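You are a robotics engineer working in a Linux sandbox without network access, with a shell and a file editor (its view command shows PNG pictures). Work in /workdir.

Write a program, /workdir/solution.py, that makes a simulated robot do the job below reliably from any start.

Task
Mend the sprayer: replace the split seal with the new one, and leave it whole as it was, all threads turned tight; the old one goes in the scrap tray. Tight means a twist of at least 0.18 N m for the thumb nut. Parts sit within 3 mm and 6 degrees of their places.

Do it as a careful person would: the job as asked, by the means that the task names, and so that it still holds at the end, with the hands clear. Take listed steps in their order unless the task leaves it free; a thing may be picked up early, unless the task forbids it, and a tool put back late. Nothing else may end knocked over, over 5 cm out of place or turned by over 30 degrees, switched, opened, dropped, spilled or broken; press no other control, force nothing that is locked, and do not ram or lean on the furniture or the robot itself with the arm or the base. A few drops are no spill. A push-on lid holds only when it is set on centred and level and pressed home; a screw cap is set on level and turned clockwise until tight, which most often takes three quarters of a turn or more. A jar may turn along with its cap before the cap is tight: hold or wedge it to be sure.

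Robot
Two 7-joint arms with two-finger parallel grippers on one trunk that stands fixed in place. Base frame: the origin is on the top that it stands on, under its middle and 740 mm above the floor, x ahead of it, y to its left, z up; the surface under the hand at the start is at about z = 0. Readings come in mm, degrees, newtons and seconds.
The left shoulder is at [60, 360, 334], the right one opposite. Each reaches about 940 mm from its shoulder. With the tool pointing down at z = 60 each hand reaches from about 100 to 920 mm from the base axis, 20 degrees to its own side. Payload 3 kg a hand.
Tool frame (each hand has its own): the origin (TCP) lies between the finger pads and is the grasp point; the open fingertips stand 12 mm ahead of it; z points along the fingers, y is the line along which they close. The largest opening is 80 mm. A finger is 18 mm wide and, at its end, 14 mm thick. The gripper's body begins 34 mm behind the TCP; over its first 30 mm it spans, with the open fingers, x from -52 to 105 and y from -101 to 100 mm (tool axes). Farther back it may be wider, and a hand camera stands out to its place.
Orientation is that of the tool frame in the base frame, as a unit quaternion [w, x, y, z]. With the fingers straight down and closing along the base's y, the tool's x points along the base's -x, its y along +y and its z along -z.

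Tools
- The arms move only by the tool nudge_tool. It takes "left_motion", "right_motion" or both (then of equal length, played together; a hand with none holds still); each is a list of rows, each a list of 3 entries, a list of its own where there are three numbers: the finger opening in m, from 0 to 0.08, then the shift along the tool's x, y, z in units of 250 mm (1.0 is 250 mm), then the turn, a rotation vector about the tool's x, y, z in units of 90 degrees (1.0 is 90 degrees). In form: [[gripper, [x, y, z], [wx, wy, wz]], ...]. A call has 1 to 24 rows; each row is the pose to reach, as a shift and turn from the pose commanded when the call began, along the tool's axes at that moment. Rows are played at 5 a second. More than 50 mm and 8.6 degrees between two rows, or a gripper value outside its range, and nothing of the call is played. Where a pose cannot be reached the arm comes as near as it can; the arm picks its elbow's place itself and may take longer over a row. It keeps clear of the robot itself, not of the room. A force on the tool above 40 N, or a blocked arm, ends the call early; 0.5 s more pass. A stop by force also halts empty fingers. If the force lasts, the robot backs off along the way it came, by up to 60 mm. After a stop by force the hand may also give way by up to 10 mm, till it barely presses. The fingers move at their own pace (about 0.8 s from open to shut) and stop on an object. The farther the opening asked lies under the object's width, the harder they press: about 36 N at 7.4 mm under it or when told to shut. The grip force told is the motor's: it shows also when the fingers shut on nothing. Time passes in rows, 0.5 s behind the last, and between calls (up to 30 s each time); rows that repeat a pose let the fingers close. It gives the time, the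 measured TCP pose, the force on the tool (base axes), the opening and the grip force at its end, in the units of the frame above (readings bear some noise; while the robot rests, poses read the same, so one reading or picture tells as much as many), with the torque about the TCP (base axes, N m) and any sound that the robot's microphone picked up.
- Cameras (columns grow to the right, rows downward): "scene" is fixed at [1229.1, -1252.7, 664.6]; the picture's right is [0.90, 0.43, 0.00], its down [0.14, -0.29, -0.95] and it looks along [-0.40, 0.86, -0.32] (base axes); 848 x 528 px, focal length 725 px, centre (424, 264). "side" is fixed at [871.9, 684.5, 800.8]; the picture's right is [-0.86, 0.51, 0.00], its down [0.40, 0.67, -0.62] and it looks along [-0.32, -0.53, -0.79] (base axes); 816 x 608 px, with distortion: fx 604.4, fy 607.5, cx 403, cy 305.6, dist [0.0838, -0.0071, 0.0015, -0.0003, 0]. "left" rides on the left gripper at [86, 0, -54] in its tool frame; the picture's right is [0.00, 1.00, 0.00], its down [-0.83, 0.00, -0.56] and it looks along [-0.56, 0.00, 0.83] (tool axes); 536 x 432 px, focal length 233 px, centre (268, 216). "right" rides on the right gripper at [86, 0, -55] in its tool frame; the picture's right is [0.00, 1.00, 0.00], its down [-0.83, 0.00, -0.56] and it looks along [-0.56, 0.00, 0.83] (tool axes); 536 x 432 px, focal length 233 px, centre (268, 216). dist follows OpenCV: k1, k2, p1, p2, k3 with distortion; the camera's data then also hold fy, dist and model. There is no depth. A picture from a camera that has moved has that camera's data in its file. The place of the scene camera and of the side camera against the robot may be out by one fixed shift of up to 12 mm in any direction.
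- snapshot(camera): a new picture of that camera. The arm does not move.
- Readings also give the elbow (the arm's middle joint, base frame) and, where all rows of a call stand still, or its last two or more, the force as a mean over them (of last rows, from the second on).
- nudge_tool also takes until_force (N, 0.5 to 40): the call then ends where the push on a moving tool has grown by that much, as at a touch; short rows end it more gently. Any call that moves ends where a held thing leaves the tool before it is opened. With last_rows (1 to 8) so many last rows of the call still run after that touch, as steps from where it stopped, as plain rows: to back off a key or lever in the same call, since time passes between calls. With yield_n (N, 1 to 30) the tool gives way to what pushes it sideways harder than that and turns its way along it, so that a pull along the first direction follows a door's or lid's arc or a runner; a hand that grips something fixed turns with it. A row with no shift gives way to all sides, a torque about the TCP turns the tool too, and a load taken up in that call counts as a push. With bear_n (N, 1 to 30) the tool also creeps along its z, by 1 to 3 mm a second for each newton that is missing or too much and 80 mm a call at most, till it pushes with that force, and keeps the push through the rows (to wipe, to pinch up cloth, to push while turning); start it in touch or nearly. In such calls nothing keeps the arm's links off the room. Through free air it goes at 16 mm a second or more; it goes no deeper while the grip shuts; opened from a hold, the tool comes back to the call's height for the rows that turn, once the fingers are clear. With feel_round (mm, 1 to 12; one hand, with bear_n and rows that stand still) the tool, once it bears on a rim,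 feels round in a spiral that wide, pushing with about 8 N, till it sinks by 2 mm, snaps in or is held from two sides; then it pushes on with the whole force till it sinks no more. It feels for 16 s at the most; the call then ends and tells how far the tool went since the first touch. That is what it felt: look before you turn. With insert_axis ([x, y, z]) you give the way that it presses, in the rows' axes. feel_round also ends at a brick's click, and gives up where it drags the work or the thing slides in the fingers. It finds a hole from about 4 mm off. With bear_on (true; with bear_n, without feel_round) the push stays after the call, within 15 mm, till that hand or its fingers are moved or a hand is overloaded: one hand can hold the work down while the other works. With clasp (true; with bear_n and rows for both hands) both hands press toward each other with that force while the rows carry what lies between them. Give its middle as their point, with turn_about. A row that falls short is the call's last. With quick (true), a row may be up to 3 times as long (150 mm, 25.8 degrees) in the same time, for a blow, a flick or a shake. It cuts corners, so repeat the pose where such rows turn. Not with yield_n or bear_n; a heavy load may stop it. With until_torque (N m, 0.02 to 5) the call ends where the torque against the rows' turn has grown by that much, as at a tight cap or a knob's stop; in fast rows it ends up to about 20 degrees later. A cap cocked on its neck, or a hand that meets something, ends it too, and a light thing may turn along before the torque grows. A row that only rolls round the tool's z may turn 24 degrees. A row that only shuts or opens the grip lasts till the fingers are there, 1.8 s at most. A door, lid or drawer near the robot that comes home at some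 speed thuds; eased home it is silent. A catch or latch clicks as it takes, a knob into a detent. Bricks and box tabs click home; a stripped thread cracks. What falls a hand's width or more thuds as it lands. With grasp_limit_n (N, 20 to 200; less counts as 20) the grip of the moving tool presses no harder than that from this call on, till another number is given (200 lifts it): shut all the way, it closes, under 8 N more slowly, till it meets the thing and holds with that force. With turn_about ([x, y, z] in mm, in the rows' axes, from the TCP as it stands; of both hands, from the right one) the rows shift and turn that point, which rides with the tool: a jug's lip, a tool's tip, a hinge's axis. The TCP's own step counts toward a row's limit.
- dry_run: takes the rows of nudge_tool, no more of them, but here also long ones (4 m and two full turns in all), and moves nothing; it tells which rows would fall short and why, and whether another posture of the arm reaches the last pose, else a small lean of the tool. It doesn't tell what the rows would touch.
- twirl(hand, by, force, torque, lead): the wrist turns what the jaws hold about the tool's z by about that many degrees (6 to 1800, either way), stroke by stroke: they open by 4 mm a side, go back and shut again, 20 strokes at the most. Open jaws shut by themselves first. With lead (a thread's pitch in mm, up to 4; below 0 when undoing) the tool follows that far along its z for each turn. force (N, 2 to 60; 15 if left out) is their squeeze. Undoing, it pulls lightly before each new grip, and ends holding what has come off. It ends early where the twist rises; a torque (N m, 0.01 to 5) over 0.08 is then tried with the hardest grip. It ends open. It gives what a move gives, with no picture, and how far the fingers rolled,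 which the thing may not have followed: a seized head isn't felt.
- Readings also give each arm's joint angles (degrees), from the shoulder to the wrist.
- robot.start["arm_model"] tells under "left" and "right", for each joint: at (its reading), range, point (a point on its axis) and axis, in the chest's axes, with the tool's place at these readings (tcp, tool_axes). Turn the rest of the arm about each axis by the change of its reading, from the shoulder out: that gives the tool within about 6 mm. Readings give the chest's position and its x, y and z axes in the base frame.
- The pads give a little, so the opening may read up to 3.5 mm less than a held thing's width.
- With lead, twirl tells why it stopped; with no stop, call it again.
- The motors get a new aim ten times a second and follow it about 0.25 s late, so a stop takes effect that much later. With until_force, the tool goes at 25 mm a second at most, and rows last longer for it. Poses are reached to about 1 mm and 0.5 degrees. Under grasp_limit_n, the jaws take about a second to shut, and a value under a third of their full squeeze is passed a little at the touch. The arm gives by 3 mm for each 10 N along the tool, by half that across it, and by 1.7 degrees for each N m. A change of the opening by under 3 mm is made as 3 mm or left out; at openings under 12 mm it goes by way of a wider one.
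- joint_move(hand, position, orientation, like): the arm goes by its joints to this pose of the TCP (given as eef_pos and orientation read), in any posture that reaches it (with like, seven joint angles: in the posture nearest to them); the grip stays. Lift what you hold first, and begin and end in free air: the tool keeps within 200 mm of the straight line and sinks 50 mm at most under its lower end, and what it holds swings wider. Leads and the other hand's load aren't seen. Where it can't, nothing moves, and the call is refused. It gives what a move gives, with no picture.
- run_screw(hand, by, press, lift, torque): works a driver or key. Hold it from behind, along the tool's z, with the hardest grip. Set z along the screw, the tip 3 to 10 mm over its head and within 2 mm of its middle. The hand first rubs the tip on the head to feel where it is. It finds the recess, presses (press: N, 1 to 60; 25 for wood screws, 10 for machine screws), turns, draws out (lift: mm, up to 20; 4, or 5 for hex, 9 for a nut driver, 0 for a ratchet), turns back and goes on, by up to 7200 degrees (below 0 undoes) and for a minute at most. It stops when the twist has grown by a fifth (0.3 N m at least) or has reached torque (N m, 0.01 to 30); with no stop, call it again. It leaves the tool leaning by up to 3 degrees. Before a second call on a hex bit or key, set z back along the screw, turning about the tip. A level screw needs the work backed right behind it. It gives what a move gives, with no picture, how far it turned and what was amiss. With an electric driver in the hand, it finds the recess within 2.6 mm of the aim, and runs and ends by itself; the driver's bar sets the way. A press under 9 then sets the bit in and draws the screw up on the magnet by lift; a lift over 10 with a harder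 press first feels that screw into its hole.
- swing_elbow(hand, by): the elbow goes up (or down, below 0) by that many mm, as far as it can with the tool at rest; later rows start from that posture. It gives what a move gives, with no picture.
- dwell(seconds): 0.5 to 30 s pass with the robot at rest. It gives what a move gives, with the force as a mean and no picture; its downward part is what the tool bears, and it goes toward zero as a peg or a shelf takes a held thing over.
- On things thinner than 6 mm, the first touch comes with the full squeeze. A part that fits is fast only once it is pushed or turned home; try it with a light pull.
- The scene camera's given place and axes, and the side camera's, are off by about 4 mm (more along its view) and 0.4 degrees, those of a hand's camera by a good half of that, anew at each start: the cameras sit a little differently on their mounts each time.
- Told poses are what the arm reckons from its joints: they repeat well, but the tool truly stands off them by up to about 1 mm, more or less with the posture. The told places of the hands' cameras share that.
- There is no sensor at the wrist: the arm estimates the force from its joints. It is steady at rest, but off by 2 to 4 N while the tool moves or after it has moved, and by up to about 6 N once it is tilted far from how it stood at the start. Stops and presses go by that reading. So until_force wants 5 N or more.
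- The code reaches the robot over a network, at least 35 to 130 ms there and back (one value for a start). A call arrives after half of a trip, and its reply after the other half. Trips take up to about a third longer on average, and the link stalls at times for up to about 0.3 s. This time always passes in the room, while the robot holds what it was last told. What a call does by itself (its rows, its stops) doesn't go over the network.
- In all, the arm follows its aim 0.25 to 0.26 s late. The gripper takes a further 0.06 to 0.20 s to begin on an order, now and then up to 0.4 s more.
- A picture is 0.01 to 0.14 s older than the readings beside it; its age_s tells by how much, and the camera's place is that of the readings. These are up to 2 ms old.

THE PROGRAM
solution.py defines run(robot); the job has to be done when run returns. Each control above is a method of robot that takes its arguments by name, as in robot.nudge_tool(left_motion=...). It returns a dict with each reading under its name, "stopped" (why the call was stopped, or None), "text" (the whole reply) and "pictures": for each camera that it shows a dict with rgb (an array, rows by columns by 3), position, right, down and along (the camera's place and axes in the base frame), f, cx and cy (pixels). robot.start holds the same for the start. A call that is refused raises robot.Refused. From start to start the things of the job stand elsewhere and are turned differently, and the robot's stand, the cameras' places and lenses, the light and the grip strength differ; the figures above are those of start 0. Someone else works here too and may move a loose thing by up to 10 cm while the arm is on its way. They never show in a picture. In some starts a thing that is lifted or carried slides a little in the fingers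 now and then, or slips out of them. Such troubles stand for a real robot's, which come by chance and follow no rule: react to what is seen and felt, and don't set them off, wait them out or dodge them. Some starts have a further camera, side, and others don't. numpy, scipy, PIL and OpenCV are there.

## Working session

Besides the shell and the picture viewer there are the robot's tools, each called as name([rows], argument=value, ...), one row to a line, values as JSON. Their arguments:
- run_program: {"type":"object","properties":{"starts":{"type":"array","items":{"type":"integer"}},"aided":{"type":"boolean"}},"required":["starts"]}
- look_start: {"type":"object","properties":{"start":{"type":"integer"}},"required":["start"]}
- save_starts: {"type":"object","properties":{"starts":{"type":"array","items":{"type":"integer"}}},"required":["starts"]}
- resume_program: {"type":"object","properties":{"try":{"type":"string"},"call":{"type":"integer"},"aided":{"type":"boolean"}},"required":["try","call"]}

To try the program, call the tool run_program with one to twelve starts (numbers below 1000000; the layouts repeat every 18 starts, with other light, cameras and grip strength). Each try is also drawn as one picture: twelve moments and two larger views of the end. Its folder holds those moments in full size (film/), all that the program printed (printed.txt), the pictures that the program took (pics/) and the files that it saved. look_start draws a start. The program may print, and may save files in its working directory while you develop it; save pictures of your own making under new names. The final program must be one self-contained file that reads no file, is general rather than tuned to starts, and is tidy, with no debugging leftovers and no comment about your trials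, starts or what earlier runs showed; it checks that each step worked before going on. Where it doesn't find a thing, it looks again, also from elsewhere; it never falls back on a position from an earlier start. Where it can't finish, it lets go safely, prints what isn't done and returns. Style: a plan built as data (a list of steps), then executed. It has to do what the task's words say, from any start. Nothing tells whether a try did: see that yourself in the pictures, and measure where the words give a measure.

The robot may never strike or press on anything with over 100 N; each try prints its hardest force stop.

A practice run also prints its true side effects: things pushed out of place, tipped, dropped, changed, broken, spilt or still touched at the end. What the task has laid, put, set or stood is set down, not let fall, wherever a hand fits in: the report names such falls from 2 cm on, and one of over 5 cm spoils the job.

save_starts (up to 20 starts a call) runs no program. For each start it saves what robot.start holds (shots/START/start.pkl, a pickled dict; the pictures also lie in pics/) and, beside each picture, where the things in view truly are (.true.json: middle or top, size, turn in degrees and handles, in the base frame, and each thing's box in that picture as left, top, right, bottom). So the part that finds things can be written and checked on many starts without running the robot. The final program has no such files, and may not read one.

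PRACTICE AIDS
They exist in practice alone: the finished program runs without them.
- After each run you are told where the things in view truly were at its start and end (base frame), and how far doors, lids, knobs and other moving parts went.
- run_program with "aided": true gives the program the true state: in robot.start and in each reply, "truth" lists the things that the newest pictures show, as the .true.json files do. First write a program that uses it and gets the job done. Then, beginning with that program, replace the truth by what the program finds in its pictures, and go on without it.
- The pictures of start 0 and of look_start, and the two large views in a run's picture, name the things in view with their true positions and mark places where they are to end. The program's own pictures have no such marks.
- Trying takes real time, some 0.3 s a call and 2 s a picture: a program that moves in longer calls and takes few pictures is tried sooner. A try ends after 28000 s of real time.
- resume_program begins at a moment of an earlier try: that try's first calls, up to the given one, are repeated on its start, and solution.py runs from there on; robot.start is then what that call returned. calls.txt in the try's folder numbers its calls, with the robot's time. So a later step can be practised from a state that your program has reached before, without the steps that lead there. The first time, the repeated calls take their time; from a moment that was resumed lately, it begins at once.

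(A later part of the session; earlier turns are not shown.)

```bash
cd /workdir && cat dev/part_b.py
```

```text
# ---------------------------------------------------------------- an arm

class Mishap(Exception):
    """A step went wrong in a way that looking and trying again may mend."""


class Arm:
    """One arm with its hand pointing down; its yaw is counted through, as the wrist winds."""

    def __init__(self, robot, side):
        self.robot, self.side = robot, side
        self.outward = 1 if side == "left" else -1
        self.camera_error = np.zeros(6)
        self.calibrated = False
        self.part = None  # what it holds
        self.load = None  # and that part's pose in the tool's frame
        self.pitch = 0.0
        self.read(robot.start)
        self.aim = self.tool
        self.opening = min(self.width, 80.0)

    def read(self, reply):
        quaternion = np.roll(reply[self.side + "_orientation"], -1)
        self.tool = Pose(np.array(reply[self.side + "_eef_pos"], float), Rotation.from_quat(quaternion).as_matrix())
        self.width = reply[self.side + "_gripper_width"]
        wound = self.outward * reply[self.side + "_joint angles"][6] + 30
        self.yaw = wound + (yaw_of(self.tool.axes) - wound + 180) % 360 - 180

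    def call(self, control, **arguments):
        """Run a control of the robot; returns why it was stopped, if it was."""
        try:
            reply = getattr(self.robot, control)(**arguments)
        except self.robot.Refused as refusal:
            raise Mishap(f"the robot refused: {refusal}") from refusal
        self.read(reply)
        stopped = reply["stopped"] or ""
        if stopped or control != "nudge_tool":
            self.aim = self.tool
        if self.part and ("left the tool" in stopped or not self.grips(self.part)):
            raise Mishap(f"the {self.part.name} slipped out of the fingers")
        return stopped

    def grips(self, part):
        return part.width - part.give - 3 < self.width < part.width + 3

    def move(self, place=None, yaw=None, pitch=None, opening=None, pace=40.0, rest=0, **options):
        """Go straight to a pose. With until_force, returns False if a touch ended the move."""
        if opening is not None:
            self.opening = min(opening, 80.0)
        start = np.r_[self.aim.place, self.yaw, self.pitch]
        goal = np.r_[self.aim.place if place is None else place,
                     self.yaw if yaw is None else yaw, self.pitch if pitch is None else pitch]
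        count = int(max(np.linalg.norm((goal - start)[:3]) / pace, np.linalg.norm((goal - start)[3:]) / 7.5)) + 1
        path = list(np.linspace(start, goal, count + 1)[1:]) + [goal] * rest
        for first in range(0, len(path), 22):
            poses = [Pose(p[:3], pointing_down(*p[3:])) for p in path[first:first + 22]]
            rows = [[self.opening / 1000, (self.aim.own(p.place) / 250).tolist(),
                     (turn_between(self.aim.axes, p.axes) / 90).tolist()] for p in poses]
            before, self.aim, self.pitch = self.aim, poses[-1], path[first:first + 22][-1][4]
            try:
                stopped = self.call("nudge_tool", **{self.side + "_motion": rows}, **options)
            except Mishap:
                self.aim = self.tool
                raise
            if stopped and "until_force" in options:
                return False
            shift, twist = self.tool.place - self.aim.place, turn_between(self.aim.axes, self.tool.axes)
            if stopped or np.linalg.norm(shift) > 6 or np.linalg.norm(twist) > 4:
                self.aim = self.tool
                raise Mishap(f"the {self.side} hand did not get where it was sent")
            # The arm follows its aim with a little stick and slip; the readings keep the aim from drifting.
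            self.aim = Pose(self.aim.place + 0.35 * shift, self.aim.axes @ turn(0.35 * twist))
        return True

    def rise(self, z, **options):
        """Back out along the fingers to this height at least."""
        if self.aim.place[2] < z - 2:
            back = pointing_down(self.yaw, self.pitch)[:, 2]
            self.move(self.aim.place + back * (z - self.aim.place[2]) / back[2], **options)

    def look(self):
        picture = self.robot.snapshot(camera=self.side)["pictures"][self.side]
        return View(picture, self.tool, self.width, self.camera_error)

    def hold(self, part, seen):
        """Take note of the part as held, lying midway between the fingers."""
        offset = self.tool.own(seen.place) * [1, 0, 1]
        self.part, self.load = part, Pose(offset, self.tool.axes.T @ seen.axes)

    def check_load(self, view):
        """See how the held part lies in the fingers, as it may have slid or turned there."""
        part, across = self.part, self.tool.axes[:, 1]
        squash = 1 - min(1, (self.width + 0.7) / part.width) if part.give else 0
        squashed = (np.eye(3) - squash * np.outer(across, across)) @ self.tool.axes @ self.load.axes
        expected = Pose(self.tool.carry(self.load.place), squashed)
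        level = fit([view], part.shape, expected, (1.5, 1.5, 0))
        slid = fit([view], part.shape, expected, (2.5, 2.5, 3))
        turned = fit([view], part.shape, slid, (2, 2, 2), tilt=8)
        seen = slid if abs(slid.place[2] - level.place[2]) > 1.3 and slid.quality > level.quality else level
        if turned.quality > seen.quality + 0.05:
            seen = turned
        if seen.quality < FAINT:
            return False
        self.load = Pose(self.tool.own(seen.place), self.tool.axes.T @ seen.axes @ np.linalg.inv(squashed)
                         @ self.tool.axes @ self.load.axes)
        return True

    def bring(self, foot, **options):
        """Move so that the held part's foot comes to this place."""
        axes = pointing_down(options.get("yaw", self.yaw), self.pitch)
        return self.move(foot - axes @ self.load.place, **options)

    @property
    def held(self):
        """The held part's pose in the base frame."""
        return Pose(self.tool.carry(self.load.place), self.tool.axes @ self.load.axes)

    def release(self):
        part, self.part = self.part, None
        self.move(opening=part.width + PLAY, rest=1)


# ---------------------------------------------------------------- the job

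TRAVEL = 165.0   # height of the TCP at which a hand and its load clear the sprayer
SURVEY = 330.0   # height of the TCP for an overview, and out of the way
LOWEST = 92.5    # height of the TCP over the stem at which the palm just clears its tip
PLAY = 18.0      # how much wider than a part the fingers open for it
TIGHT = 0.26     # N m on the thumb nut; 0.18 are asked for
STROKE = 150.0   # turn of the wrist on the thumb nut between two grips
TOUCH = 6.0      # N

LOOKOUTS = {"right": [(470, -20), (470, -300), (400, -160), (560, -160), (470, 170), (470, -450)],
            "left": [(470, 330), (470, 480), (400, 400), (560, 400), (470, 180)]}
CALIBRATION_VIEWS = [(70, 0, 0), (35, 75, 0), (35, -75, 0), (0, 0, 0), (20, 0, 60), (20, 0, 120)]
PARKING = [(-15, 48), (-15, -48), (75, -48), (75, 48), (105, 0), (30, 0), (-105, 62), (-105, -62)]
SEARCH = [(0, 0), (0, -130), (0, 130), (-100, 0), (100, 0), (-100, -200), (-100, 200), (100, -200), (100, 200),
          (0, -300), (0, 300)]
FEELERS = [(0, 0), (1.3, 0), (-1.3, 0), (0, 1.3), (0, -1.3), (2, 2), (-2, -2), (2, -2), (-2, 2)]


def clearance(points, tool, opening):
    """The least distance of the points from the hand, as it comes in along its fingers."""
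    local = tool.own(points)
    local[:, 1] = np.abs(local[:, 1])
    boxes = np.array([[[-9, opening / 2, -1e3], [9, opening / 2 + 15, 12]],
                      [[-16, 0, -1e3], [16, opening / 2 + 40, -10]],
                      [[-52, 0, -1e3], [105, 101, -34]]])
    outside = np.maximum(boxes[:, :1] - local, local - boxes[:, 1:])
    return (np.linalg.norm(np.maximum(outside, 0), axis=2) + np.minimum(outside.max(2), 0)).min()


def slab(pose, size, spacing=8.0):
    """Points all over a rectangle."""
    x, y = np.meshgrid(*(np.linspace(-s / 2, s / 2, int(s / spacing) + 1) for s in size))
    return pose.carry(np.c_[x.ravel(), y.ravel(), np.zeros(x.size)])


class Job:
    """What is known of the table, and the steps of the plan."""

    def __init__(self, robot):
        self.right, self.left = Arm(robot, "right"), Arm(robot, "left")
        self.head = [SEAT, OLD_SEAL, DIFFUSER, BUMPER, FACE, NUT]  # what is on the stem
        self.loose = {}    # the other parts, each with its pose as last known
        self.stem = None   # where the stem's axis meets the table
        self.valve = None  # axes of the valve, x along its handle
        self.board = self.tray = None
        self.blocked = []  # places on the board where something was in the way

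    # -- getting about

    def other(self, arm):
        return self.left if arm is self.right else self.right

    def stand_by(self, arm):
        place = np.array([470, 480 * arm.outward, SURVEY])
        if np.linalg.norm(arm.aim.place - place) > 20:
            arm.rise(TRAVEL)
            arm.move(place, yaw=0, pitch=0)

    def travel(self, arm, place, yaw=0.0, pitch=0.0, **options):
        self.stand_by(self.other(arm))
        arm.rise(TRAVEL)
        arm.move(place, yaw, pitch, **options)

    def lookouts(self, arm):
        """Overviews of the arm's side of the table, one after the other."""
        for spot in LOOKOUTS[arm.side]:
            self.travel(arm, at_height(spot, SURVEY))
            yield arm.look()

    def view_of(self, arm, place, back=25.0, aside=0.0, yaw=0.0):
        """A picture from the travelling height, with the camera drawn back towards the place."""
        self.travel(arm, at_height(place, TRAVEL) + turn([0, 0, yaw]) @ [back, aside, 0], yaw, rest=1)
        return arm.look()

    def beside_valve(self):
        """A waypoint that keeps a carried part from over the valve's handle."""
        across = self.valve[:, 1] * -np.sign(self.valve[0, 1])
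        return at_height(self.stem + 95 * across, TRAVEL)

    # -- finding things

    def find_sprayer(self):
        for view in self.lookouts(self.right):
            if self.spot_head(view, view.eye + [140, 0, 0], 330):
                return self.calibrate(self.right)
        raise Mishap("the sprayer is not to be seen")

    def spot_head(self, view, near, reach):
        """Search the picture for the sprayer's head as it should now be."""
        key = max(self.head, key=lambda part: part.radius)
        found = round_candidates(view, key, at_height(near, key.seat), reach)
        head = best_of(fit([view], head_shape(self.head), Pose(at_height(s.place, 0)), (2, 2, 0)) for s in found)
        plate = head and find_rectangle(view, PLATE_SIZE, "bluish", at_height(head.place, PLATE_TOP), 35)
        if plate:
            self.stem = head.place
            self.valve = plate.axes @ turn([0, 0, 180 * (plate.own(head.place)[0] > 0)])
        return bool(plate)

    def calibrate(self, arm):
        """Learn how the hand's camera sits on its mount, from the head seen from several sides."""
        self.find_stem(arm)
        views = [self.view_of(arm, self.stem, *spot) for spot in CALIBRATION_VIEWS]
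        for spread in ((4, 4, 2), (1, 1, 1)):
            seen = [fit([view], head_shape(self.head), Pose(self.stem), spread) for view in views]
            clear = [k for k, s in enumerate(seen) if s.quality > FAINT]
            if len(clear) < len(views) - 1:
                raise Mishap("the sprayer's head did not show from all sides")
            arm.camera_error[:] = camera_error([views[k] for k in clear], [seen[k] for k in clear])
            self.stem = fit(views, head_shape(self.head), Pose(self.stem), (3, 3, 0)).place

    def find_stem(self, arm, yaw=0.0):
        """Look closely at the stem, following the valve if it has moved; returns the picture."""
        for back in (25, 50, 5, 70):
            view = self.view_of(arm, self.stem, back, yaw=yaw)
            head = fit([view], head_shape(self.head), Pose(self.stem), (3, 3, 0))
            if head.quality > GOOD - 0.05:
                if NUT not in self.head:
                    head = fit([view], stem_shape(self.head), head, (0.4, 0.4, 0))
                self.stem = head.place
                return view
            self.spot_head(view, self.stem, 140)
        raise Mishap("the sprayer's head does not look as it should")

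    def find_board(self):
        for view in self.lookouts(self.right):
            seal = self.spot_part(view, NEW_SEAL, view.eye + [140, 0, 0], 330)
            board = seal and find_rectangle(view, BOARD_SIZE, "white", at_height(seal.place, BOARD_TOP), 220)
            if board and abs(board.place[1] - view.eye[1]) < 200:
                self.loose[NEW_SEAL], self.board = seal, board
                self.blocked.append(seal.place)
                return
        raise Mishap("the board with the new seal is not to be seen")

    def find_tray(self):
        for view in self.lookouts(self.left):
            self.tray = find_rectangle(view, TRAY_SIZE, "orange", at_height(view.eye + [140, 0, 0], TRAY_RIM), 260)
            if self.tray:
                return
        raise Mishap("the scrap tray is not to be seen")

    def spot_part(self, view, part, near, reach):
        """Search the picture for the part lying about."""
        found = [fit([view], part.shape, s, (2, 2, 4)) for s in round_candidates(view, part, at_height(near, 8), reach)]
        found += [fit([view], part.shape, s, (2, 2, 2), tilt=10) for s in found if s.quality < 0.7]
        return best_of(s for s in found if shows_colour(view, part, s))

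    def find_loose(self, arm, part):
        """The part's pose on the table and the picture of it; searches round its last place."""
        last = self.loose[part].place
        for shift in SEARCH:
            spot = np.clip(last[:2] + shift, (380, -560), (700, 560))
            if spot[1] * arm.outward > -200:
                view = self.view_of(arm, spot)
                seen = self.spot_part(view, part, at_height(spot, 0), 190)
                if seen:
                    self.loose[part] = seen
                    return seen, view
        raise Mishap(f"the {part.name} is not to be seen")

    def seen_on_stem(self, views, part):
        """The part's pose if it is anywhere on the stem, else None."""
        under = [p for p in self.head if p is not part]
        stem = Shape(()) if part is NUT else stem_shape(under + [part])
        found = [fit(views, part.shape, Pose(at_height(self.stem, z)), (1, 1, 2.5), around=stem)
                 for z in np.arange(part.seat, STEM_TIP + 3, 6)]
        return best_of(s for s in found if shows_colour(views[0], part, s) and apart(s.place, self.stem) < 4)

    # -- taking parts

    def fetch(self, arm, part):
        """Get the part into the hand, from wherever it is."""
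        if arm.part:
            return
        if part not in self.head and apart(self.loose[part].place, self.stem) < 45:
            views = [self.view_of(arm, self.stem, back) for back in (60, 10)]
            seen = self.seen_on_stem(views, part)
            if seen:
                return self.take_off_stem(arm, part, seen, views)
        if part in self.head:
            view = self.find_stem(arm)
            return self.take_off_stem(arm, part, Pose(at_height(self.stem, part.seat)), [view])
        self.pick_up(arm, part)

    def take_off_stem(self, arm, part, seen, views):
        grip = max(part.grip, LOWEST - seen.place[2])
        seen = self.reach_round(arm, part, seen, views, grip, 0.0, 0.0)
        if part is NUT:
            self.unscrew(arm)
            seen = Pose(arm.tool.place - grip * UP)
        self.close_on(arm, part, seen)
        self.head = [p for p in self.head if p is not part]
        arm.bring(at_height(arm.held.place, STEM_TIP + 6), pace=6)
        arm.rise(TRAVEL)

    def pick_up(self, arm, part):
        seen, view = self.find_loose(arm, part)
        yaw, pitch = self.choose_grasp(arm, part, seen)
        seen = self.reach_round(arm, part, seen, [view], part.grip + abs(pitch) / 8, yaw, pitch)
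        self.close_on(arm, part, seen)
        arm.rise(arm.aim.place[2] + 35, pace=15)

    def choose_grasp(self, arm, part, seen):
        """The yaw and pitch of the hand that keep it clear of everything near the part."""
        valve = Pose(self.stem, self.valve)
        top = self.head[-1].seat + self.head[-1].height
        points = [valve.carry(circle(max(p.radius for p in self.head), top, 16)),
                  valve.carry(circle(5, STEM_TIP, 4)),
                  slab(Pose(valve.carry(42 * UP), self.valve), (52, 76)),
                  slab(Pose(valve.carry(np.array([75, 0, 62])), self.valve), (130, 30)),
                  slab(Pose(valve.carry(np.array([20, 0, PLATE_TOP])), self.valve), PLATE_SIZE),
                  slab(self.board, BOARD_SIZE)]
        points += [pose.carry(circle(p.radius, p.height, 16)) for p, pose in self.loose.items() if p is not part]
        points += [place + circle(8, 0, 6) for place in self.blocked]
        if self.tray:
            points.append(self.tray.carry(rectangle(TRAY_SIZE, 0, 6.0)[0]))
        points = np.vstack(points)
        points = points[points[:, 2] > seen.place[2] + 4]

        def merit(grasp):
            tool = Pose(seen.place + part.grip * UP, pointing_down(*grasp))
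            room = min(clearance(points, tool, part.width + PLAY), 8)
            askew = abs(tool.axes[:, 1] @ seen.axes[:, 2])
            return room - 15 * askew * (seen.tilt > 6) - abs(grasp[0]) / 60 - abs(grasp[1]) / 5

        yaws = range(-45, 226, 15) if arm is self.right else range(-135, 121, 15)
        return max(((yaw, pitch) for yaw in yaws for pitch in (0, -15)), key=merit)

    def reach_round(self, arm, part, seen, views, grip, yaw, pitch):
        """Bring the open fingers round the part, checking on the way that it is still there."""
        on_stem = apart(seen.place, self.stem) < 5
        stem = stem_shape([part]) if on_stem and part is not NUT else Shape(())
        back = -pointing_down(yaw, pitch)[:, 2]

        def tcp(distance):
            return seen.place + grip * UP + distance * back

        def confirm(views, spread, tilt):
            again = fit(views, part.shape, seen, spread, tilt, stem)
            latest = fit(views[-1:], part.shape, again, (0.3, 0.3, 0), around=stem)
            if latest.quality < FAINT or not shows_colour(views[-1], part, latest):
                raise Mishap(f"the {part.name} is no longer where it was")
            return again

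        self.travel(arm, tcp(max(0, TRAVEL - seen.place[2] - grip) / back[2]), yaw, pitch, opening=part.width + PLAY)
        if not on_stem:
            arm.move(tcp(32), rest=1)
            views = views + [arm.look()]
            seen = confirm(views, (3, 3, 5), 6)
            if seen.tilt < 4:
                seen = Pose(seen.place)
        arm.move(tcp(part.height + 20 - grip), pace=20)
        if not arm.move(tcp(0), pace=4, rest=1, until_force=TOUCH) and arm.tool.place[2] > tcp(2.5)[2]:
            raise Mishap(f"something is in the way of the fingers at the {part.name}")
        near = confirm([arm.look()], (2, 2, 0), 0)
        if apart(near.place, seen.place) > 2.5:
            seen = near
            arm.move(at_height(tcp(0), arm.aim.place[2]), pace=4)
        return near

    def unscrew(self, arm):
        for _ in range(4):
            if "come off" in arm.call("twirl", hand=arm.side, by=-900, force=20, lead=-STEM_PITCH):
                arm.opening = 0
                return
        arm.opening = NUT.width + PLAY
        raise Mishap("the thumb nut does not come off")

    def close_on(self, arm, part, seen):
        arm.move(opening=part.width - 7.5 if part.give else 0, rest=2, grasp_limit_n=22 if part.give else 32)
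        if not arm.grips(part):
            arm.move(opening=part.width + PLAY, rest=1)
            raise Mishap(f"the fingers missed the {part.name}")
        self.loose.pop(part, None)
        arm.hold(part, seen)

    # -- putting parts

    def set_down(self, arm, place):
        """Lower the held part onto the surface at this place until it bears, and let go."""
        part = arm.part
        if apart(arm.aim.place, self.stem) < 70 and arm is self.right:
            arm.move(self.beside_valve(), yaw=0)
            arm.bring(place + 40 * UP)
        else:
            self.travel(arm, at_height(place, TRAVEL), 0.0, arm.pitch)
            arm.bring(place + 40 * UP)
        arm.check_load(arm.look())
        lowest = part.radius * np.sin(np.radians(arm.held.tilt))
        clear = arm.bring(place + (lowest + 7) * UP, pace=5, until_force=TOUCH)
        if not clear or arm.bring(place - 11 * UP, pace=2, until_force=TOUCH):
            self.blocked.append(place + 20 * UP)
            raise Mishap(f"there is no room for the {part.name} where it was to lie")
        self.loose[part] = Pose(place)
        arm.release()
        arm.rise(TRAVEL)
        seen = self.spot_part(arm.look(), part, place, 60)
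        self.loose[part] = seen or self.loose[part]
        return seen

    def park(self, arm):
        taken = [pose.place for pose in self.loose.values()] + self.blocked
        spots = [self.board.carry(at_height(spot, 0)) for spot in PARKING]
        room = [min(80, *(apart(spot, place) for place in taken)) for spot in spots]
        self.set_down(arm, spots[int(np.argmax(room))])

    def lay_aside(self, part):
        self.fetch(self.right, part)
        self.park(self.right)

    def follow_tray(self):
        """Stand over the tray, wherever it is now; returns the picture."""
        for _ in range(3):
            view = self.view_of(self.left, self.tray.place, 10)
            last, self.tray = self.tray, find_rectangle(view, TRAY_SIZE, "orange", self.tray.place, 130)
            if self.tray is None:
                self.tray = last
                self.find_tray()
            elif apart(last.place, self.tray.place) < 30:
                return view
        raise Mishap("the scrap tray does not stay in view")

    def scrap(self, part):
        arm = self.left
        self.fetch(arm, part)
        self.follow_tray()
        self.set_down(arm, at_height(self.tray.place, TRAY_FLOOR))
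        seen = self.spot_part(self.follow_tray(), part, self.tray.place, 100)
        if not seen or np.any(np.abs(self.tray.own(seen.place)[:2]) > np.divide(TRAY_SIZE, 2) - 15):
            raise Mishap(f"the {part.name} does not lie in the tray")

    def bring_over_stem(self, arm, part, yaw):
        """Hold the part level over the stem's tip, its hole in line with the stem."""
        self.fetch(arm, part)
        if apart(arm.aim.place, self.stem) > 150 and not arm.pitch:
            arm.move(self.beside_valve(), yaw=yaw)
        seen = not arm.pitch and arm.check_load(self.find_stem(arm, yaw))
        if not seen or arm.held.tilt > 4 or abs(arm.load.place[0]) > 7 or arm.load.place[2] > part.grip + 5:
            self.park(arm)
            raise Mishap(f"the {part.name} did not lie well in the fingers")
        arm.bring(at_height(self.stem, STEM_TIP + 14))
        arm.bring(at_height(self.stem, STEM_TIP + 5), pace=5)

    def put_on(self, part):
        arm = self.right
        self.bring_over_stem(arm, part, 0.0)
        for shift in FEELERS:
            axis = self.stem + at_height(shift, 0)
            arm.bring(at_height(axis, STEM_TIP + 3), pace=5)
            arm.bring(at_height(axis, STEM_TIP - 9), pace=1.5, until_force=9)
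            if arm.held.place[2] < STEM_TIP - 5:
                break
            arm.bring(at_height(arm.held.place, STEM_TIP + 3), pace=5)
        else:
            raise Mishap(f"the {part.name} does not go onto the stem")
        seat = max(part.seat + 0.5, LOWEST + 0.5 - arm.load.place[2])
        arm.bring(at_height(self.stem, seat), pace=3, until_force=10)
        self.leave_on_stem(arm, part)

    def leave_on_stem(self, arm, part):
        """Let go of the part and see that it sits in its place."""
        self.loose[part] = Pose(self.stem)
        if arm.part:
            arm.release()
        views = [self.view_of(arm, self.stem, back, yaw=arm.yaw) for back in (0, 60)]
        seen = self.seen_on_stem(views, part)
        if not seen or abs(seen.place[2] - part.seat) > 1.8:
            raise Mishap(f"the {part.name} does not sit in its place")
        self.head.append(part)
        del self.loose[part]

    def screw_on(self, part):
        arm = self.right
        self.bring_over_stem(arm, part, 180.0)
        arm.bring(at_height(self.stem, STEM_TIP + 2), pace=3)
        arm.call("nudge_tool", right_motion=[[0, [0, 0, 0], [0, 0, 0]]] * 3, bear_n=7, feel_round=3)
        arm.aim = arm.tool
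        arm.part, self.loose[part], stops = None, Pose(self.stem), 0
        for _ in range(18):
            stopped = arm.call("twirl", hand=arm.side, by=STROKE, force=20, lead=STEM_PITCH, torque=TIGHT)
            stops = stops + 1 if "rose to the torque" in stopped else 0
            arm.move(opening=part.width + PLAY)
            if stops == 2:
                return self.leave_on_stem(arm, part)
            arm.move(at_height(self.stem, max(arm.aim.place[2], part.seat + part.grip)), yaw=180)
        raise Mishap("the thumb nut does not come tight")

    # -- between and after the steps

    def recover(self):
        """After a mishap: note what was lost, and draw the hands back."""
        for arm in (self.right, self.left):
            if arm.part and not arm.grips(arm.part):
                self.loose[arm.part] = Pose(at_height(arm.tool.place, 0))
                arm.release()
            arm.rise(TRAVEL, pace=15)

    def withdraw(self):
        for arm in (self.right, self.left):
            if arm.part:
                self.park(arm)
            self.stand_by(arm)


# ---------------------------------------------------------------- the plan

PLAN = [
    ("find the sprayer", Job.find_sprayer),
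    ("find the board and the new seal", Job.find_board),
    ("find the scrap tray", Job.find_tray),
    ("ready the left hand's camera", lambda job: job.calibrate(job.left)),
    ("unscrew the thumb nut", Job.lay_aside, NUT),
    ("take off the spray face", Job.lay_aside, FACE),
    ("take off the bumper", Job.lay_aside, BUMPER),
    ("take off the diffuser", Job.lay_aside, DIFFUSER),
    ("put the split seal in the scrap tray", Job.scrap, OLD_SEAL),
    ("put on the new seal", Job.put_on, NEW_SEAL),
    ("put on the diffuser", Job.put_on, DIFFUSER),
    ("put on the bumper", Job.put_on, BUMPER),
    ("put on the spray face", Job.put_on, FACE),
    ("screw the thumb nut tight", Job.screw_on, NUT),
]
ATTEMPTS = 6


def attempt(job, title, action, *arguments):
    """Do one step, trying again after a mishap; returns whether it was done."""
    for count in range(ATTEMPTS):
        try:
            if count:
                job.recover()
            action(job, *arguments)
            return True
        except Mishap as mishap:
            print(f"{title}: {mishap}")
    return False


def run(robot):
    job = Job(robot)
    left_to_do = list(PLAN)
    while left_to_do and attempt(job, *left_to_do[0]):
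        left_to_do.pop(0)
    attempt(job, "take the hands away", Job.withdraw)
    if left_to_do:
        print("Not done: " + "; ".join(step[0] for step in left_to_do) + ".")
    else:
        print("Done: the sprayer has its new seal, the thumb nut is tight, the old seal is in the tray.")
```

```bash
cd /workdir && cat dev/debug.py && cat dev/mont.py dev/v0.py dev/common.py && ls runs/012_start1 runs/012_start1/pics | head -60
```

```text
# ================= development only =================
np.set_printoptions(suppress=True, linewidth=200, precision=1)
import builtins, sys as _sys
_log = open('log.txt', 'w')
def _say(*a):
    builtins.print(*a, file=_log, flush=True)
def print(*a):
    builtins.print(*a); _say('##', *a)
_call = Arm.call
def _call2(self, control, **kw):
    aim = self.aim
    rob = self.robot
    class Spy:
        Refused = rob.Refused
        def __getattr__(s, name):
            def f(**k):
                r = getattr(rob, name)(**k); h = self.side
                _say(f"{r['time_s']:6.1f} {h[0]} {name[:5]} aim {aim.place} err {np.array(r[h+'_eef_pos'])-aim.place} w {r[h+'_gripper_width']} F {np.array(r[h+'_wrist_force'])} Mz {r[h+'_moment'][2]} q {np.array(r[h+'_joint angles'])[[0,2,6]]} {r.get('fingers rolled','')} {(r['stopped'] or '')[-90:]}")
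                return r
            return f
    self.robot = Spy()
    try: return _call(self, control, **kw)
    finally: self.robot = rob
Arm.call = _call2
_fit = fit
def fit(views, shape, guess, spread, tilt=0.0, around=Shape(())):
    r = _fit(views, shape, guess, spread, tilt, around)
    f = _sys._getframe(1)
    while f.f_code.co_name.startswith('<'): f = f.f_back
    _say(f"      fit {f.f_code.co_name} n{len(views)} r{shape.drums[0][0]} {guess.place} -> {r.place} tilt {r.tilt:.1f} q {r.quality:.2f}")
    return r
_fr = find_rectangle
def find_rectangle(view, size, colour, near, reach):
    r = _fr(view, size, colour, near, reach)
    _say('      rect', colour, r and (r.place, round(yaw_of(r.axes)), round(float(r.quality), 2)))
    return r
_ce = camera_error
def camera_error(v, s):
    r = _ce(v, s); _say('      camera', np.round(r, 2).tolist()); return r
_look = Arm.look
import pickle as _pickle
_n = [0]
def _look2(self):
    v = _look(self); _n[0] += 1
    _say(f"      look {_n[0]} {self.side} tcp {self.tool.place.tolist()} yaw {self.yaw:.2f} pitch {self.pitch} w {self.width} err {np.round(self.camera_error,3).tolist()}")
    return v
Arm.look = _look2
_attempt = attempt
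def attempt(job, title, *a):
    _say('=====', title)
    return _attempt(job, title, *a)
import sys,glob,cv2
sys.path.insert(0,'/workdir/dev')
from common import *
# usage: mont.py run_dir out cols scale [crop x0,y0,x1,y1] [indices]
d,out,cols,scale=sys.argv[1],sys.argv[2],int(sys.argv[3]),float(sys.argv[4])
crop=[int(v) for v in sys.argv[5].split(',')] if len(sys.argv)>5 and sys.argv[5]!='-' else None
fs=sorted(f for f in glob.glob(d+'/pics/*.png') if not f.split('/')[-1].startswith('000_'))
if len(sys.argv)>6:
    a=sys.argv[6]
    if ':' in a: i,j=a.split(':'); fs=fs[int(i or 0):int(j) if j else None]
    else: fs=[fs[int(i)] for i in a.split(',')]
ims=[]
for f in fs:
    im=cv2.imread(f)[...,::-1]
    if crop: im=im[crop[1]:crop[3],crop[0]:crop[2]]
    im=np.ascontiguousarray(cv2.resize(im,None,fx=scale,fy=scale,interpolation=cv2.INTER_CUBIC if scale>=1 else cv2.INTER_AREA))
    cv2.putText(im,f.split('/')[-1][:-4],(3,14),0,0.5,(255,255,0),1)
    ims.append(im)
save('/workdir/out/'+out,montage(ims,cols)); print(len(ims))
import numpy as np, cv2, json, glob
from scipy.spatial.transform import Rotation
def rot(v): return Rotation.from_rotvec(v,degrees=True).as_matrix()
def loadpic(f):
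    d=json.load(open(f[:-4]+'.json')); d['rgb']=np.ascontiguousarray(cv2.imread(f)[...,::-1]); return d
def pic(run,n): return loadpic(glob.glob(f'/workdir/runs/{run}/pics/{n:03d}_*.png')[0])
class View:
    def __init__(s,p,err=np.zeros(6)):
        s.rgb=p['rgb']; s.img=cv2.GaussianBlur(p['rgb'].astype(np.float32),(0,0),0.7)
        s.axes=np.array([p['right'],p['down'],p['along']],float); s.place=np.array(p['position'],float)
        s.f=p['f']; s.c=np.array([p['cx'],p['cy']])-0.5; s.err=err
    def eye(s,err=None):
        err=s.err if err is None else err
        return s.place+err[:3]@s.axes
    def project(s,P,err=None):
        err=s.err if err is None else err
        q=(P-s.eye(err))@s.axes.T@rot(err[3:])
        return s.c+s.f*q[...,:2]/q[...,2:]
    def sample(s,px,img=None):
        img=s.img if img is None else img
        p=px.reshape(-1,px.shape[-2],2).astype(np.float32)
        return cv2.remap(img,p,None,cv2.INTER_CUBIC,borderMode=cv2.BORDER_REPLICATE).reshape(px.shape[:-1]+(-1,))
def outline(drums,marks,eye,spacing=2.0):
    P=[];T=[];K=[]
    circles=[(r,z) for r,z0,z1 in drums for z in (z0,z1)]+list(marks)
    for k,(r,z) in enumerate(circles):
        a=np.linspace(0,2*np.pi,max(16,int(2*np.pi*r/spacing)),endpoint=False)
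        P.append(np.c_[r*np.cos(a),r*np.sin(a),0*a+z]); T.append(np.c_[-np.sin(a),np.cos(a),0*a]); K.append(0*a+k)
    d=np.hypot(*eye[:2]); az=np.arctan2(eye[1],eye[0])
    for k,(r,z0,z1) in enumerate(drums):
        if d>2*r:
            z=np.arange(z0+1,z1,spacing*.7)
            for a in az+np.array([-1,1])*np.arccos(r/d):
                P.append(np.c_[0*z+r*np.cos(a),0*z+r*np.sin(a),z]); T.append(np.tile([0,0,1.],(len(z),1))); K.append(0*z-1-k)
    P=np.vstack(P);T=np.vstack(T);K=np.concatenate(K)
    ok=np.ones(len(P),bool); ray=eye-P; rs=np.hypot(P[:,0],P[:,1])
    for r,z0,z1 in drums:
        lo=np.maximum((z0-P[:,2])/ray[:,2],0); hi=(z1-P[:,2])/ray[:,2]
        t=np.clip(-(P[:,:2]*ray[:,:2]).sum(1)/(ray[:,:2]**2).sum(1),lo,hi)
        near=np.linalg.norm(P[:,:2]+t[:,None]*ray[:,:2],axis=1)
        sunk=(rs<r-.1)&(P[:,2]>z0+.1)
        ok&=~((hi>1e-4)&(near<r-.05)&~sunk)
    return P[ok],T[ok],K[ok]
def edges(v,px,n,reach):
    t=np.arange(-reach-1,reach+1.01,.5)
    prof=v.sample(px[:,None]+t[None,:,None]*n[:,None])
    g=np.linalg.norm(prof[:,2:]-prof[:,:-2],axis=2); t=t[1:-1]
    peak=(g[:,1:-1]>=g[:,2:])&(g[:,1:-1]>g[:,:-2])
    sc=peak*np.sqrt(g[:,1:-1])*np.exp(-.5*(t[1:-1]/reach)**2)
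    i=sc.argmax(1)+1; k=np.arange(len(px)); a,b,c=g[k,i-1],g[k,i],g[k,i+1]
    off=t[i]+.5*np.clip(.5*(a-c)/np.minimum(a-2*b+c,-1e-6),-.5,.5)
    return off,np.where(sc.max(1)>0,b,0)
def solve(model,x0,sig,reaches=(6,4,3,2,2,1.5,1.5)):
    """model(x)-> list of (view, px, px2)"""
    x=np.array(x0,float); sig=np.array(sig,float); free=np.flatnonzero(sig>0)
    for reach in reaches:
        m=model(x); N=[];O=[];G=[]
        for v,px,px2 in m:
            t=px2-px; n=np.c_[t[:,1],-t[:,0]]/np.linalg.norm(t,axis=1)[:,None]
            o,g=edges(v,px,n,reach); N.append(n);O.append(o);G.append(g)
        N=np.vstack(N);O=np.concatenate(O);G=np.concatenate(G); base=np.vstack([a[1] for a in m])
        J=np.array([((np.vstack([a[1] for a in model(x+.01*np.eye(len(x))[k])])-base)*N).sum(1)/.01 for k in free]).T
        dx=np.zeros(len(free))
        for _ in range(4):
            r=O-J@dx; w=(G**2/(G**2+10**2))/(1+(r/(.3*reach))**2)**2/ .7**2
            dx=np.linalg.solve(J.T@(w[:,None]*J)+np.diag(sig[free]**-2),J.T@(w*O)+(np.array(x0)-x)[free]/sig[free]**2)
        x[free]+=dx
    r=O-J@dx
    return x,r,G,np.sqrt(np.diag(np.linalg.inv(J.T@(w[:,None]*J)+np.diag(sig[free]**-2))))
def draw(v,px,r=None,S=4,half=70):
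    c=px.mean(0).astype(int); M=np.float32([[S,0,S*(half-c[0])],[0,S,S*(half-c[1])]])
    im=cv2.warpAffine(v.rgb,M,(2*half*S,2*half*S),flags=cv2.INTER_CUBIC)
    for k,p in enumerate(px):
        q=S*(p+half-c); cv2.circle(im,(int(round(q[0])),int(round(q[1]))),1,(0,255,0) if r is None or r[k] else (255,0,255),-1)
    return im
import json,pickle,numpy as np,cv2
def load(s):
    d=pickle.load(open(f'/workdir/shots/{s}/start.pkl','rb'))
    T={}
    for c in d['pictures']:
        t=json.load(open(f'/workdir/shots/{s}/pics/000_{c}.true.json'))
        for o in t['things']:
            T[o['name']]=o
    return d,T
def montage(ims,cols,size=None):
    if size: ims=[cv2.resize(i,size,interpolation=cv2.INTER_CUBIC if i.shape[1]<size[0] else cv2.INTER_AREA) for i in ims]
    h=max(i.shape[0] for i in ims); w=max(i.shape[1] for i in ims)
    rows=(len(ims)+cols-1)//cols
    M=np.zeros((rows*h,cols*w,3),np.uint8)
    for k,i in enumerate(ims):
        if i.ndim==2: i=np.dstack([i]*3)
        M[k//cols*h:k//cols*h+i.shape[0],k%cols*w:k%cols*w+i.shape[1]]=i
    return M
def save(p,rgb): cv2.imwrite(p,np.ascontiguousarray(rgb[...,::-1]))
runs/012_start1:
calls.txt
film
film.png
log.txt
pics
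printed.txt
solution.py

runs/012_start1/pics:
000_left.json
000_left.png
000_right.json
000_right.png
000_scene.json
000_scene.png
000_side.json
000_side.png
003_right.json
003_right.png
006_right.json
006_right.png
008_right.json
008_right.png
010_right.json
010_right.png
012_right.json
012_right.png
015_right.json
015_right.png
017_right.json
017_right.png
020_right.json
020_right.png
023_right.json
023_right.png
026_right.json
026_right.png
030_left.json
030_left.png
033_left.json
033_left.png
035_left.json
035_left.png
037_left.json
037_left.png
039_left.json
039_left.png
042_left.json
042_left.png
044_left.json
044_left.png
047_left.json
047_left.png
051_right.json
051_right.png
056_right.json
056_right.png
068_right.json
068_right.png
```

```bash
cd /workdir && grep -n "=====\|##" runs/012_start1/log.txt | head -30; grep -c . runs/012_start1/log.txt; sed -n 1,70p runs/012_start1/log.txt | cut -c1-220
```

```text
1:===== find the sprayer
38:===== find the board and the new seal
47:===== find the scrap tray
52:===== ready the left hand's camera
84:===== unscrew the thumb nut
113:===== take off the spray face
147:===== take off the bumper
173:===== take off the diffuser
199:===== put the split seal in the scrap tray
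237:===== put on the new seal
284:===== put on the diffuser
327:===== put on the bumper
368:===== put on the spray face
416:===== screw the thumb nut tight
492:===== take the hands away
494:## Done: the sprayer has its new seal, the thumb nut is tight, the old seal is in the tray.
494
===== find the sprayer
   2.2 l nudge aim [470. 480. 330.] err [ 0.   0.3 -0.1] w 80.1 F [-0.7  0.3  0.2] Mz -0.05 q [-12.3  -3.9 -15.2]  
   4.0 r nudge aim [470. -20. 330.] err [0.  0.2 0.4] w 80.1 F [-1.2  0.  -1.9] Mz 0.19 q [20.5 19.  39.2]  
      look 1 right tcp [470.0, -19.8, 330.4] yaw 0.00 pitch 0.0 w 80.1 err [0.0, 0.0, 0.0, 0.0, 0.0, 0.0]
      fit best_of n1 r17.6 [526.7 -14.6   0. ] -> [525.8 -14.8   0. ] tilt 0.0 q 0.81
      rect bluish (array([524.8, -35.8,   8. ]), -90, 0.53)
   7.6 r nudge aim [550.8 -14.8 165. ] err [-0.2  0.2  0.3] w 80.1 F [ 1.   0.8 -1.4] Mz 0.19 q [20.2 15.4 40.7]  
      look 2 right tcp [550.6, -14.6, 165.3] yaw 0.00 pitch 0.0 w 80.1 err [0.0, 0.0, 0.0, 0.0, 0.0, 0.0]
      fit find_stem n1 r17.6 [525.8 -14.8   0. ] -> [527.1 -14.2   0. ] tilt 0.0 q 0.82
   8.9 r nudge aim [597.1 -14.2 165. ] err [ 0.3  0.3 -0.4] w 80.1 F [-1.5  1.5  0.8] Mz -0.15 q [19.7 14.2 38.5]  
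      look 3 right tcp [597.4, -13.9, 164.6] yaw 0.00 pitch 0.0 w 80.1 err [0.0, 0.0, 0.0, 0.0, 0.0, 0.0]
  10.5 r nudge aim [562.1  60.8 165. ] err [-0.6  0.7  0.2] w 80.1 F [-0.5 -0.9 -0.3] Mz -0.06 q [26.4 15.2 46.4]  
      look 4 right tcp [561.5, 61.5, 165.2] yaw 0.00 pitch 0.0 w 80.1 err [0.0, 0.0, 0.0, 0.0, 0.0, 0.0]
  12.3 r nudge aim [562.1 -89.2 165. ] err [ 0.2 -0.1  0.2] w 80.1 F [-0.1  0.4 -0.8] Mz 0.04 q [14.9 13.5 32.5]  
      look 5 right tcp [562.3, -89.3, 165.2] yaw 0.00 pitch 0.0 w 80.1 err [0.0, 0.0, 0.0, 0.0, 0.0, 0.0]
  13.8 r nudge aim [527.1 -14.2 165. ] err [-0.4  0.2  0. ] w 80.1 F [-0.9 -0.6 -1.3] Mz 0.17 q [21.3 15.5 41.8]  
      look 6 right tcp [526.7, -14.0, 165.0] yaw 0.00 pitch 0.0 w 80.1 err [0.0, 0.0, 0.0, 0.0, 0.0, 0.0]
  16.6 r nudge aim [537.1   3.2 165. ] err [ 0.2 -0.4  0. ] w 80.1 F [-0.6  1.4 -0.4] Mz 0.02 q [ 13.9  24.3 -13.4]  
      look 7 right tcp [537.3, 2.8, 165.0] yaw 60.00 pitch 0.0 w 80.1 err [0.0, 0.0, 0.0, 0.0, 0.0, 0.0]
  19.1 r nudge aim [517.1   3.2 165. ] err [ 0.1  0.1 -0.1] w 80.1 F [-0.5  0.4 -1.6] Mz 0.1 q [  4.5  34.9 -68.9]  
      look 8 right tcp [517.2, 3.3, 164.9] yaw 120.25 pitch 0.0 w 80.1 err [0.0, 0.0, 0.0, 0.0, 0.0, 0.0]
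      fit calibrate n1 r17.6 [527.1 -14.2   0. ] -> [526.2 -14.5   1.6] tilt 0.0 q 0.91
      fit calibrate n1 r17.6 [527.1 -14.2   0. ] -> [526.4 -14.9   2.2] tilt 0.0 q 0.83
      fit calibrate n1 r17.6 [527.1 -14.2   0. ] -> [526.3 -13.6   1.5] tilt 0.0 q 0.87
      fit calibrate n1 r17.6 [527.1 -14.2   0. ] -> [526.9 -14.4   1.4] tilt 0.0 q 0.87
      fit calibrate n1 r17.6 [527.1 -14.2   0. ] -> [529.  -15.1   1.3] tilt 0.0 q 0.79
      fit calibrate n1 r17.6 [527.1 -14.2   0. ] -> [530.7 -13.6   1.7] tilt 0.0 q 0.79
      camera [1.57, 0.25, 3.22, -0.11, 0.02, 0.09]
      fit calibrate n6 r17.6 [527.1 -14.2   0. ] -> [528.3 -12.8   0. ] tilt 0.0 q 0.83
      fit calibrate n1 r17.6 [528.3 -12.8   0. ] -> [528.4 -12.8  -0.7] tilt 0.0 q 0.92
      fit calibrate n1 r17.6 [528.3 -12.8   0. ] -> [528.5 -13.2  -0.2] tilt 0.0 q 0.83
      fit calibrate n1 r17.6 [528.3 -12.8   0. ] -> [528.6 -12.   -0.7] tilt 0.0 q 0.87
      fit calibrate n1 r17.6 [528.3 -12.8   0. ] -> [528.9 -12.8  -0.7] tilt 0.0 q 0.87
      fit calibrate n1 r17.6 [528.3 -12.8   0. ] -> [528.7 -12.5  -0.9] tilt 0.0 q 0.79
      fit calibrate n1 r17.6 [528.3 -12.8   0. ] -> [528.2 -12.6  -0.5] tilt 0.0 q 0.81
      camera [1.58, 0.23, 3.29, -0.12, 0.01, 0.1]
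      fit calibrate n6 r17.6 [528.3 -12.8   0. ] -> [528.3 -12.8   0. ] tilt 0.0 q 0.83
===== find the board and the new seal
  24.8 r nudge aim [470. -20. 330.] err [ 0.2 -0.7  0.1] w 80.1 F [ 1.3  0.  -0.5] Mz -0.07 q [10.  29.3 38.9]  
      look 9 right tcp [470.2, -20.7, 330.1] yaw -0.34 pitch 0.0 w 80.1 err [1.585, 0.229, 3.285, -0.121, 0.01, 0.104]
      fit spot_part n1 r22.5 [ 426.7 -330.1    8. ] -> [ 428.5 -332.3   14.5] tilt 0.0 q 0.73
      rect white (array([ 526.5, -338.3,    8. ]), 0, 0.77)
  30.4 r nudge aim [ 470. -300.  330.] err [-0.3 -0.3 -0.3] w 80.1 F [ 0.   1.4 -1.4] Mz -0.04 q [-2.2  9.8  4.6]  
      look 10 right tcp [469.7, -300.3, 329.7] yaw -0.11 pitch 0.0 w 80.1 err [1.585, 0.229, 3.285, -0.121, 0.01, 0.104]
      fit spot_part n1 r22.5 [ 430.6 -336.9    8. ] -> [ 430.4 -337.1   11.1] tilt 0.0 q 0.95
      rect white (array([ 528.4, -339.1,    8. ]), 0, 0.88)
===== find the scrap tray
  35.1 r nudge aim [ 470. -480.  330.] err [ 0.4 -0.4 -1.1] w 80.1 F [ 1.6 -0.8  0. ] Mz 0.17 q [-11.2  -4.9 -14.8]  
  36.5 l nudge aim [470. 330. 330.] err [-0.2 -0.1 -0.2] w 80.1 F [ 0.3  1.3 -0.6] Mz 0.01 q [-4.2  8.   1.4]  
      look 11 left tcp [469.8, 329.9, 329.8] yaw 0.11 pitch 0.0 w 80.1 err [0.0, 0.0, 0.0, 0.0, 0.0, 0.0]
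      rect orange (array([585.1, 262.3,  28. ]), 0, 0.91)
===== ready the left hand's camera
  41.7 l nudge aim [553.3 -12.8 165. ] err [-0.6 -0.3  0.3] w 80.1 F [ 0.  -0.3  0.9] Mz 0.02 q [15.7 22.7 46.1]  
      look 12 left tcp [552.7, -13.1, 165.3] yaw 0.00 pitch 0.0 w 80.1 err [0.0, 0.0, 0.0, 0.0, 0.0, 0.0]
      fit find_stem n1 r17.6 [528.3 -12.8   0. ] -> [526.9 -14.7   0. ] tilt 0.0 q 0.76
  43.0 l nudge aim [596.9 -14.7 165. ] err [ 0.1 -0.1 -0.2] w 80.1 F [0.1 0.6 1.1] Mz -0.09 q [15.9 21.2 43.8]  
      look 13 left tcp [597.0, -14.8, 164.8] yaw 0.00 pitch 0.0 w 80.1 err [0.0, 0.0, 0.0, 0.0, 0.0, 0.0]
  44.6 l nudge aim [561.9  60.3 165. ] err [-0.   0.1  0.4] w 80.1 F [1.  1.3 1.2] Mz -0.23 q [ 9.5 21.8 38.4]  
      look 14 left tcp [561.9, 60.4, 165.4] yaw 0.00 pitch 0.0 w 80.1 err [0.0, 0.0, 0.0, 0.0, 0.0, 0.0]
  46.5 l nudge aim [561.9 -89.7 165. ] err [ 0.1 -0.3  0.8] w 80.1 F [-0.6  1.3  0.2] Mz -0.11 q [22.  23.1 51.8]  
      look 15 left tcp [562.0, -90.0, 165.8] yaw 0.00 pitch 0.0 w 80.1 err [0.0, 0.0, 0.0, 0.0, 0.0, 0.0]
  48.0 l nudge aim [526.9 -14.7 165. ] err [0.6 0.3 0.2] w 80.1 F [0.3 1.3 0.2] Mz -0.2 q [15.4 24.2 47.7]  
      look 16 left tcp [527.5, -14.4, 165.2] yaw 0.00 pitch 0.0 w 80.1 err [0.0, 0.0, 0.0, 0.0, 0.0, 0.0]
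  50.8 l nudge aim [536.9   2.6 165. ] err [ 0.1 -0.2  0.4] w 80.1 F [-0.3  0.1 -1. ] Mz 0.01 q [ 23.5  13.7 101.5]  
      look 17 left tcp [537.0, 2.4, 165.4] yaw 60.00 pitch 0.0 w 80.1 err [0.0, 0.0, 0.0, 0.0, 0.0, 0.0]
  53.5 l nudge aim [516.9   2.6 165. ] err [-0.1 -0.2  0.3] w 80.1 F [ 0.   0.8 -0.2] Mz -0.13 q [106.6 -79.2 118.7]  
      look 18 left tcp [516.8, 2.4, 165.3] yaw 120.00 pitch 0.0 w 80.1 err [0.0, 0.0, 0.0, 0.0, 0.0, 0.0]
      fit calibrate n1 r17.6 [526.9 -14.7   0. ] -> [526.6 -14.6  -0.4] tilt 0.0 q 0.90
      fit calibrate n1 r17.6 [526.9 -14.7   0. ] -> [527.1 -15.4  -1. ] tilt 0.0 q 0.77
      fit calibrate n1 r17.6 [526.9 -14.7   0. ] -> [526.9 -14.2  -0.3] tilt 0.0 q 0.85
```

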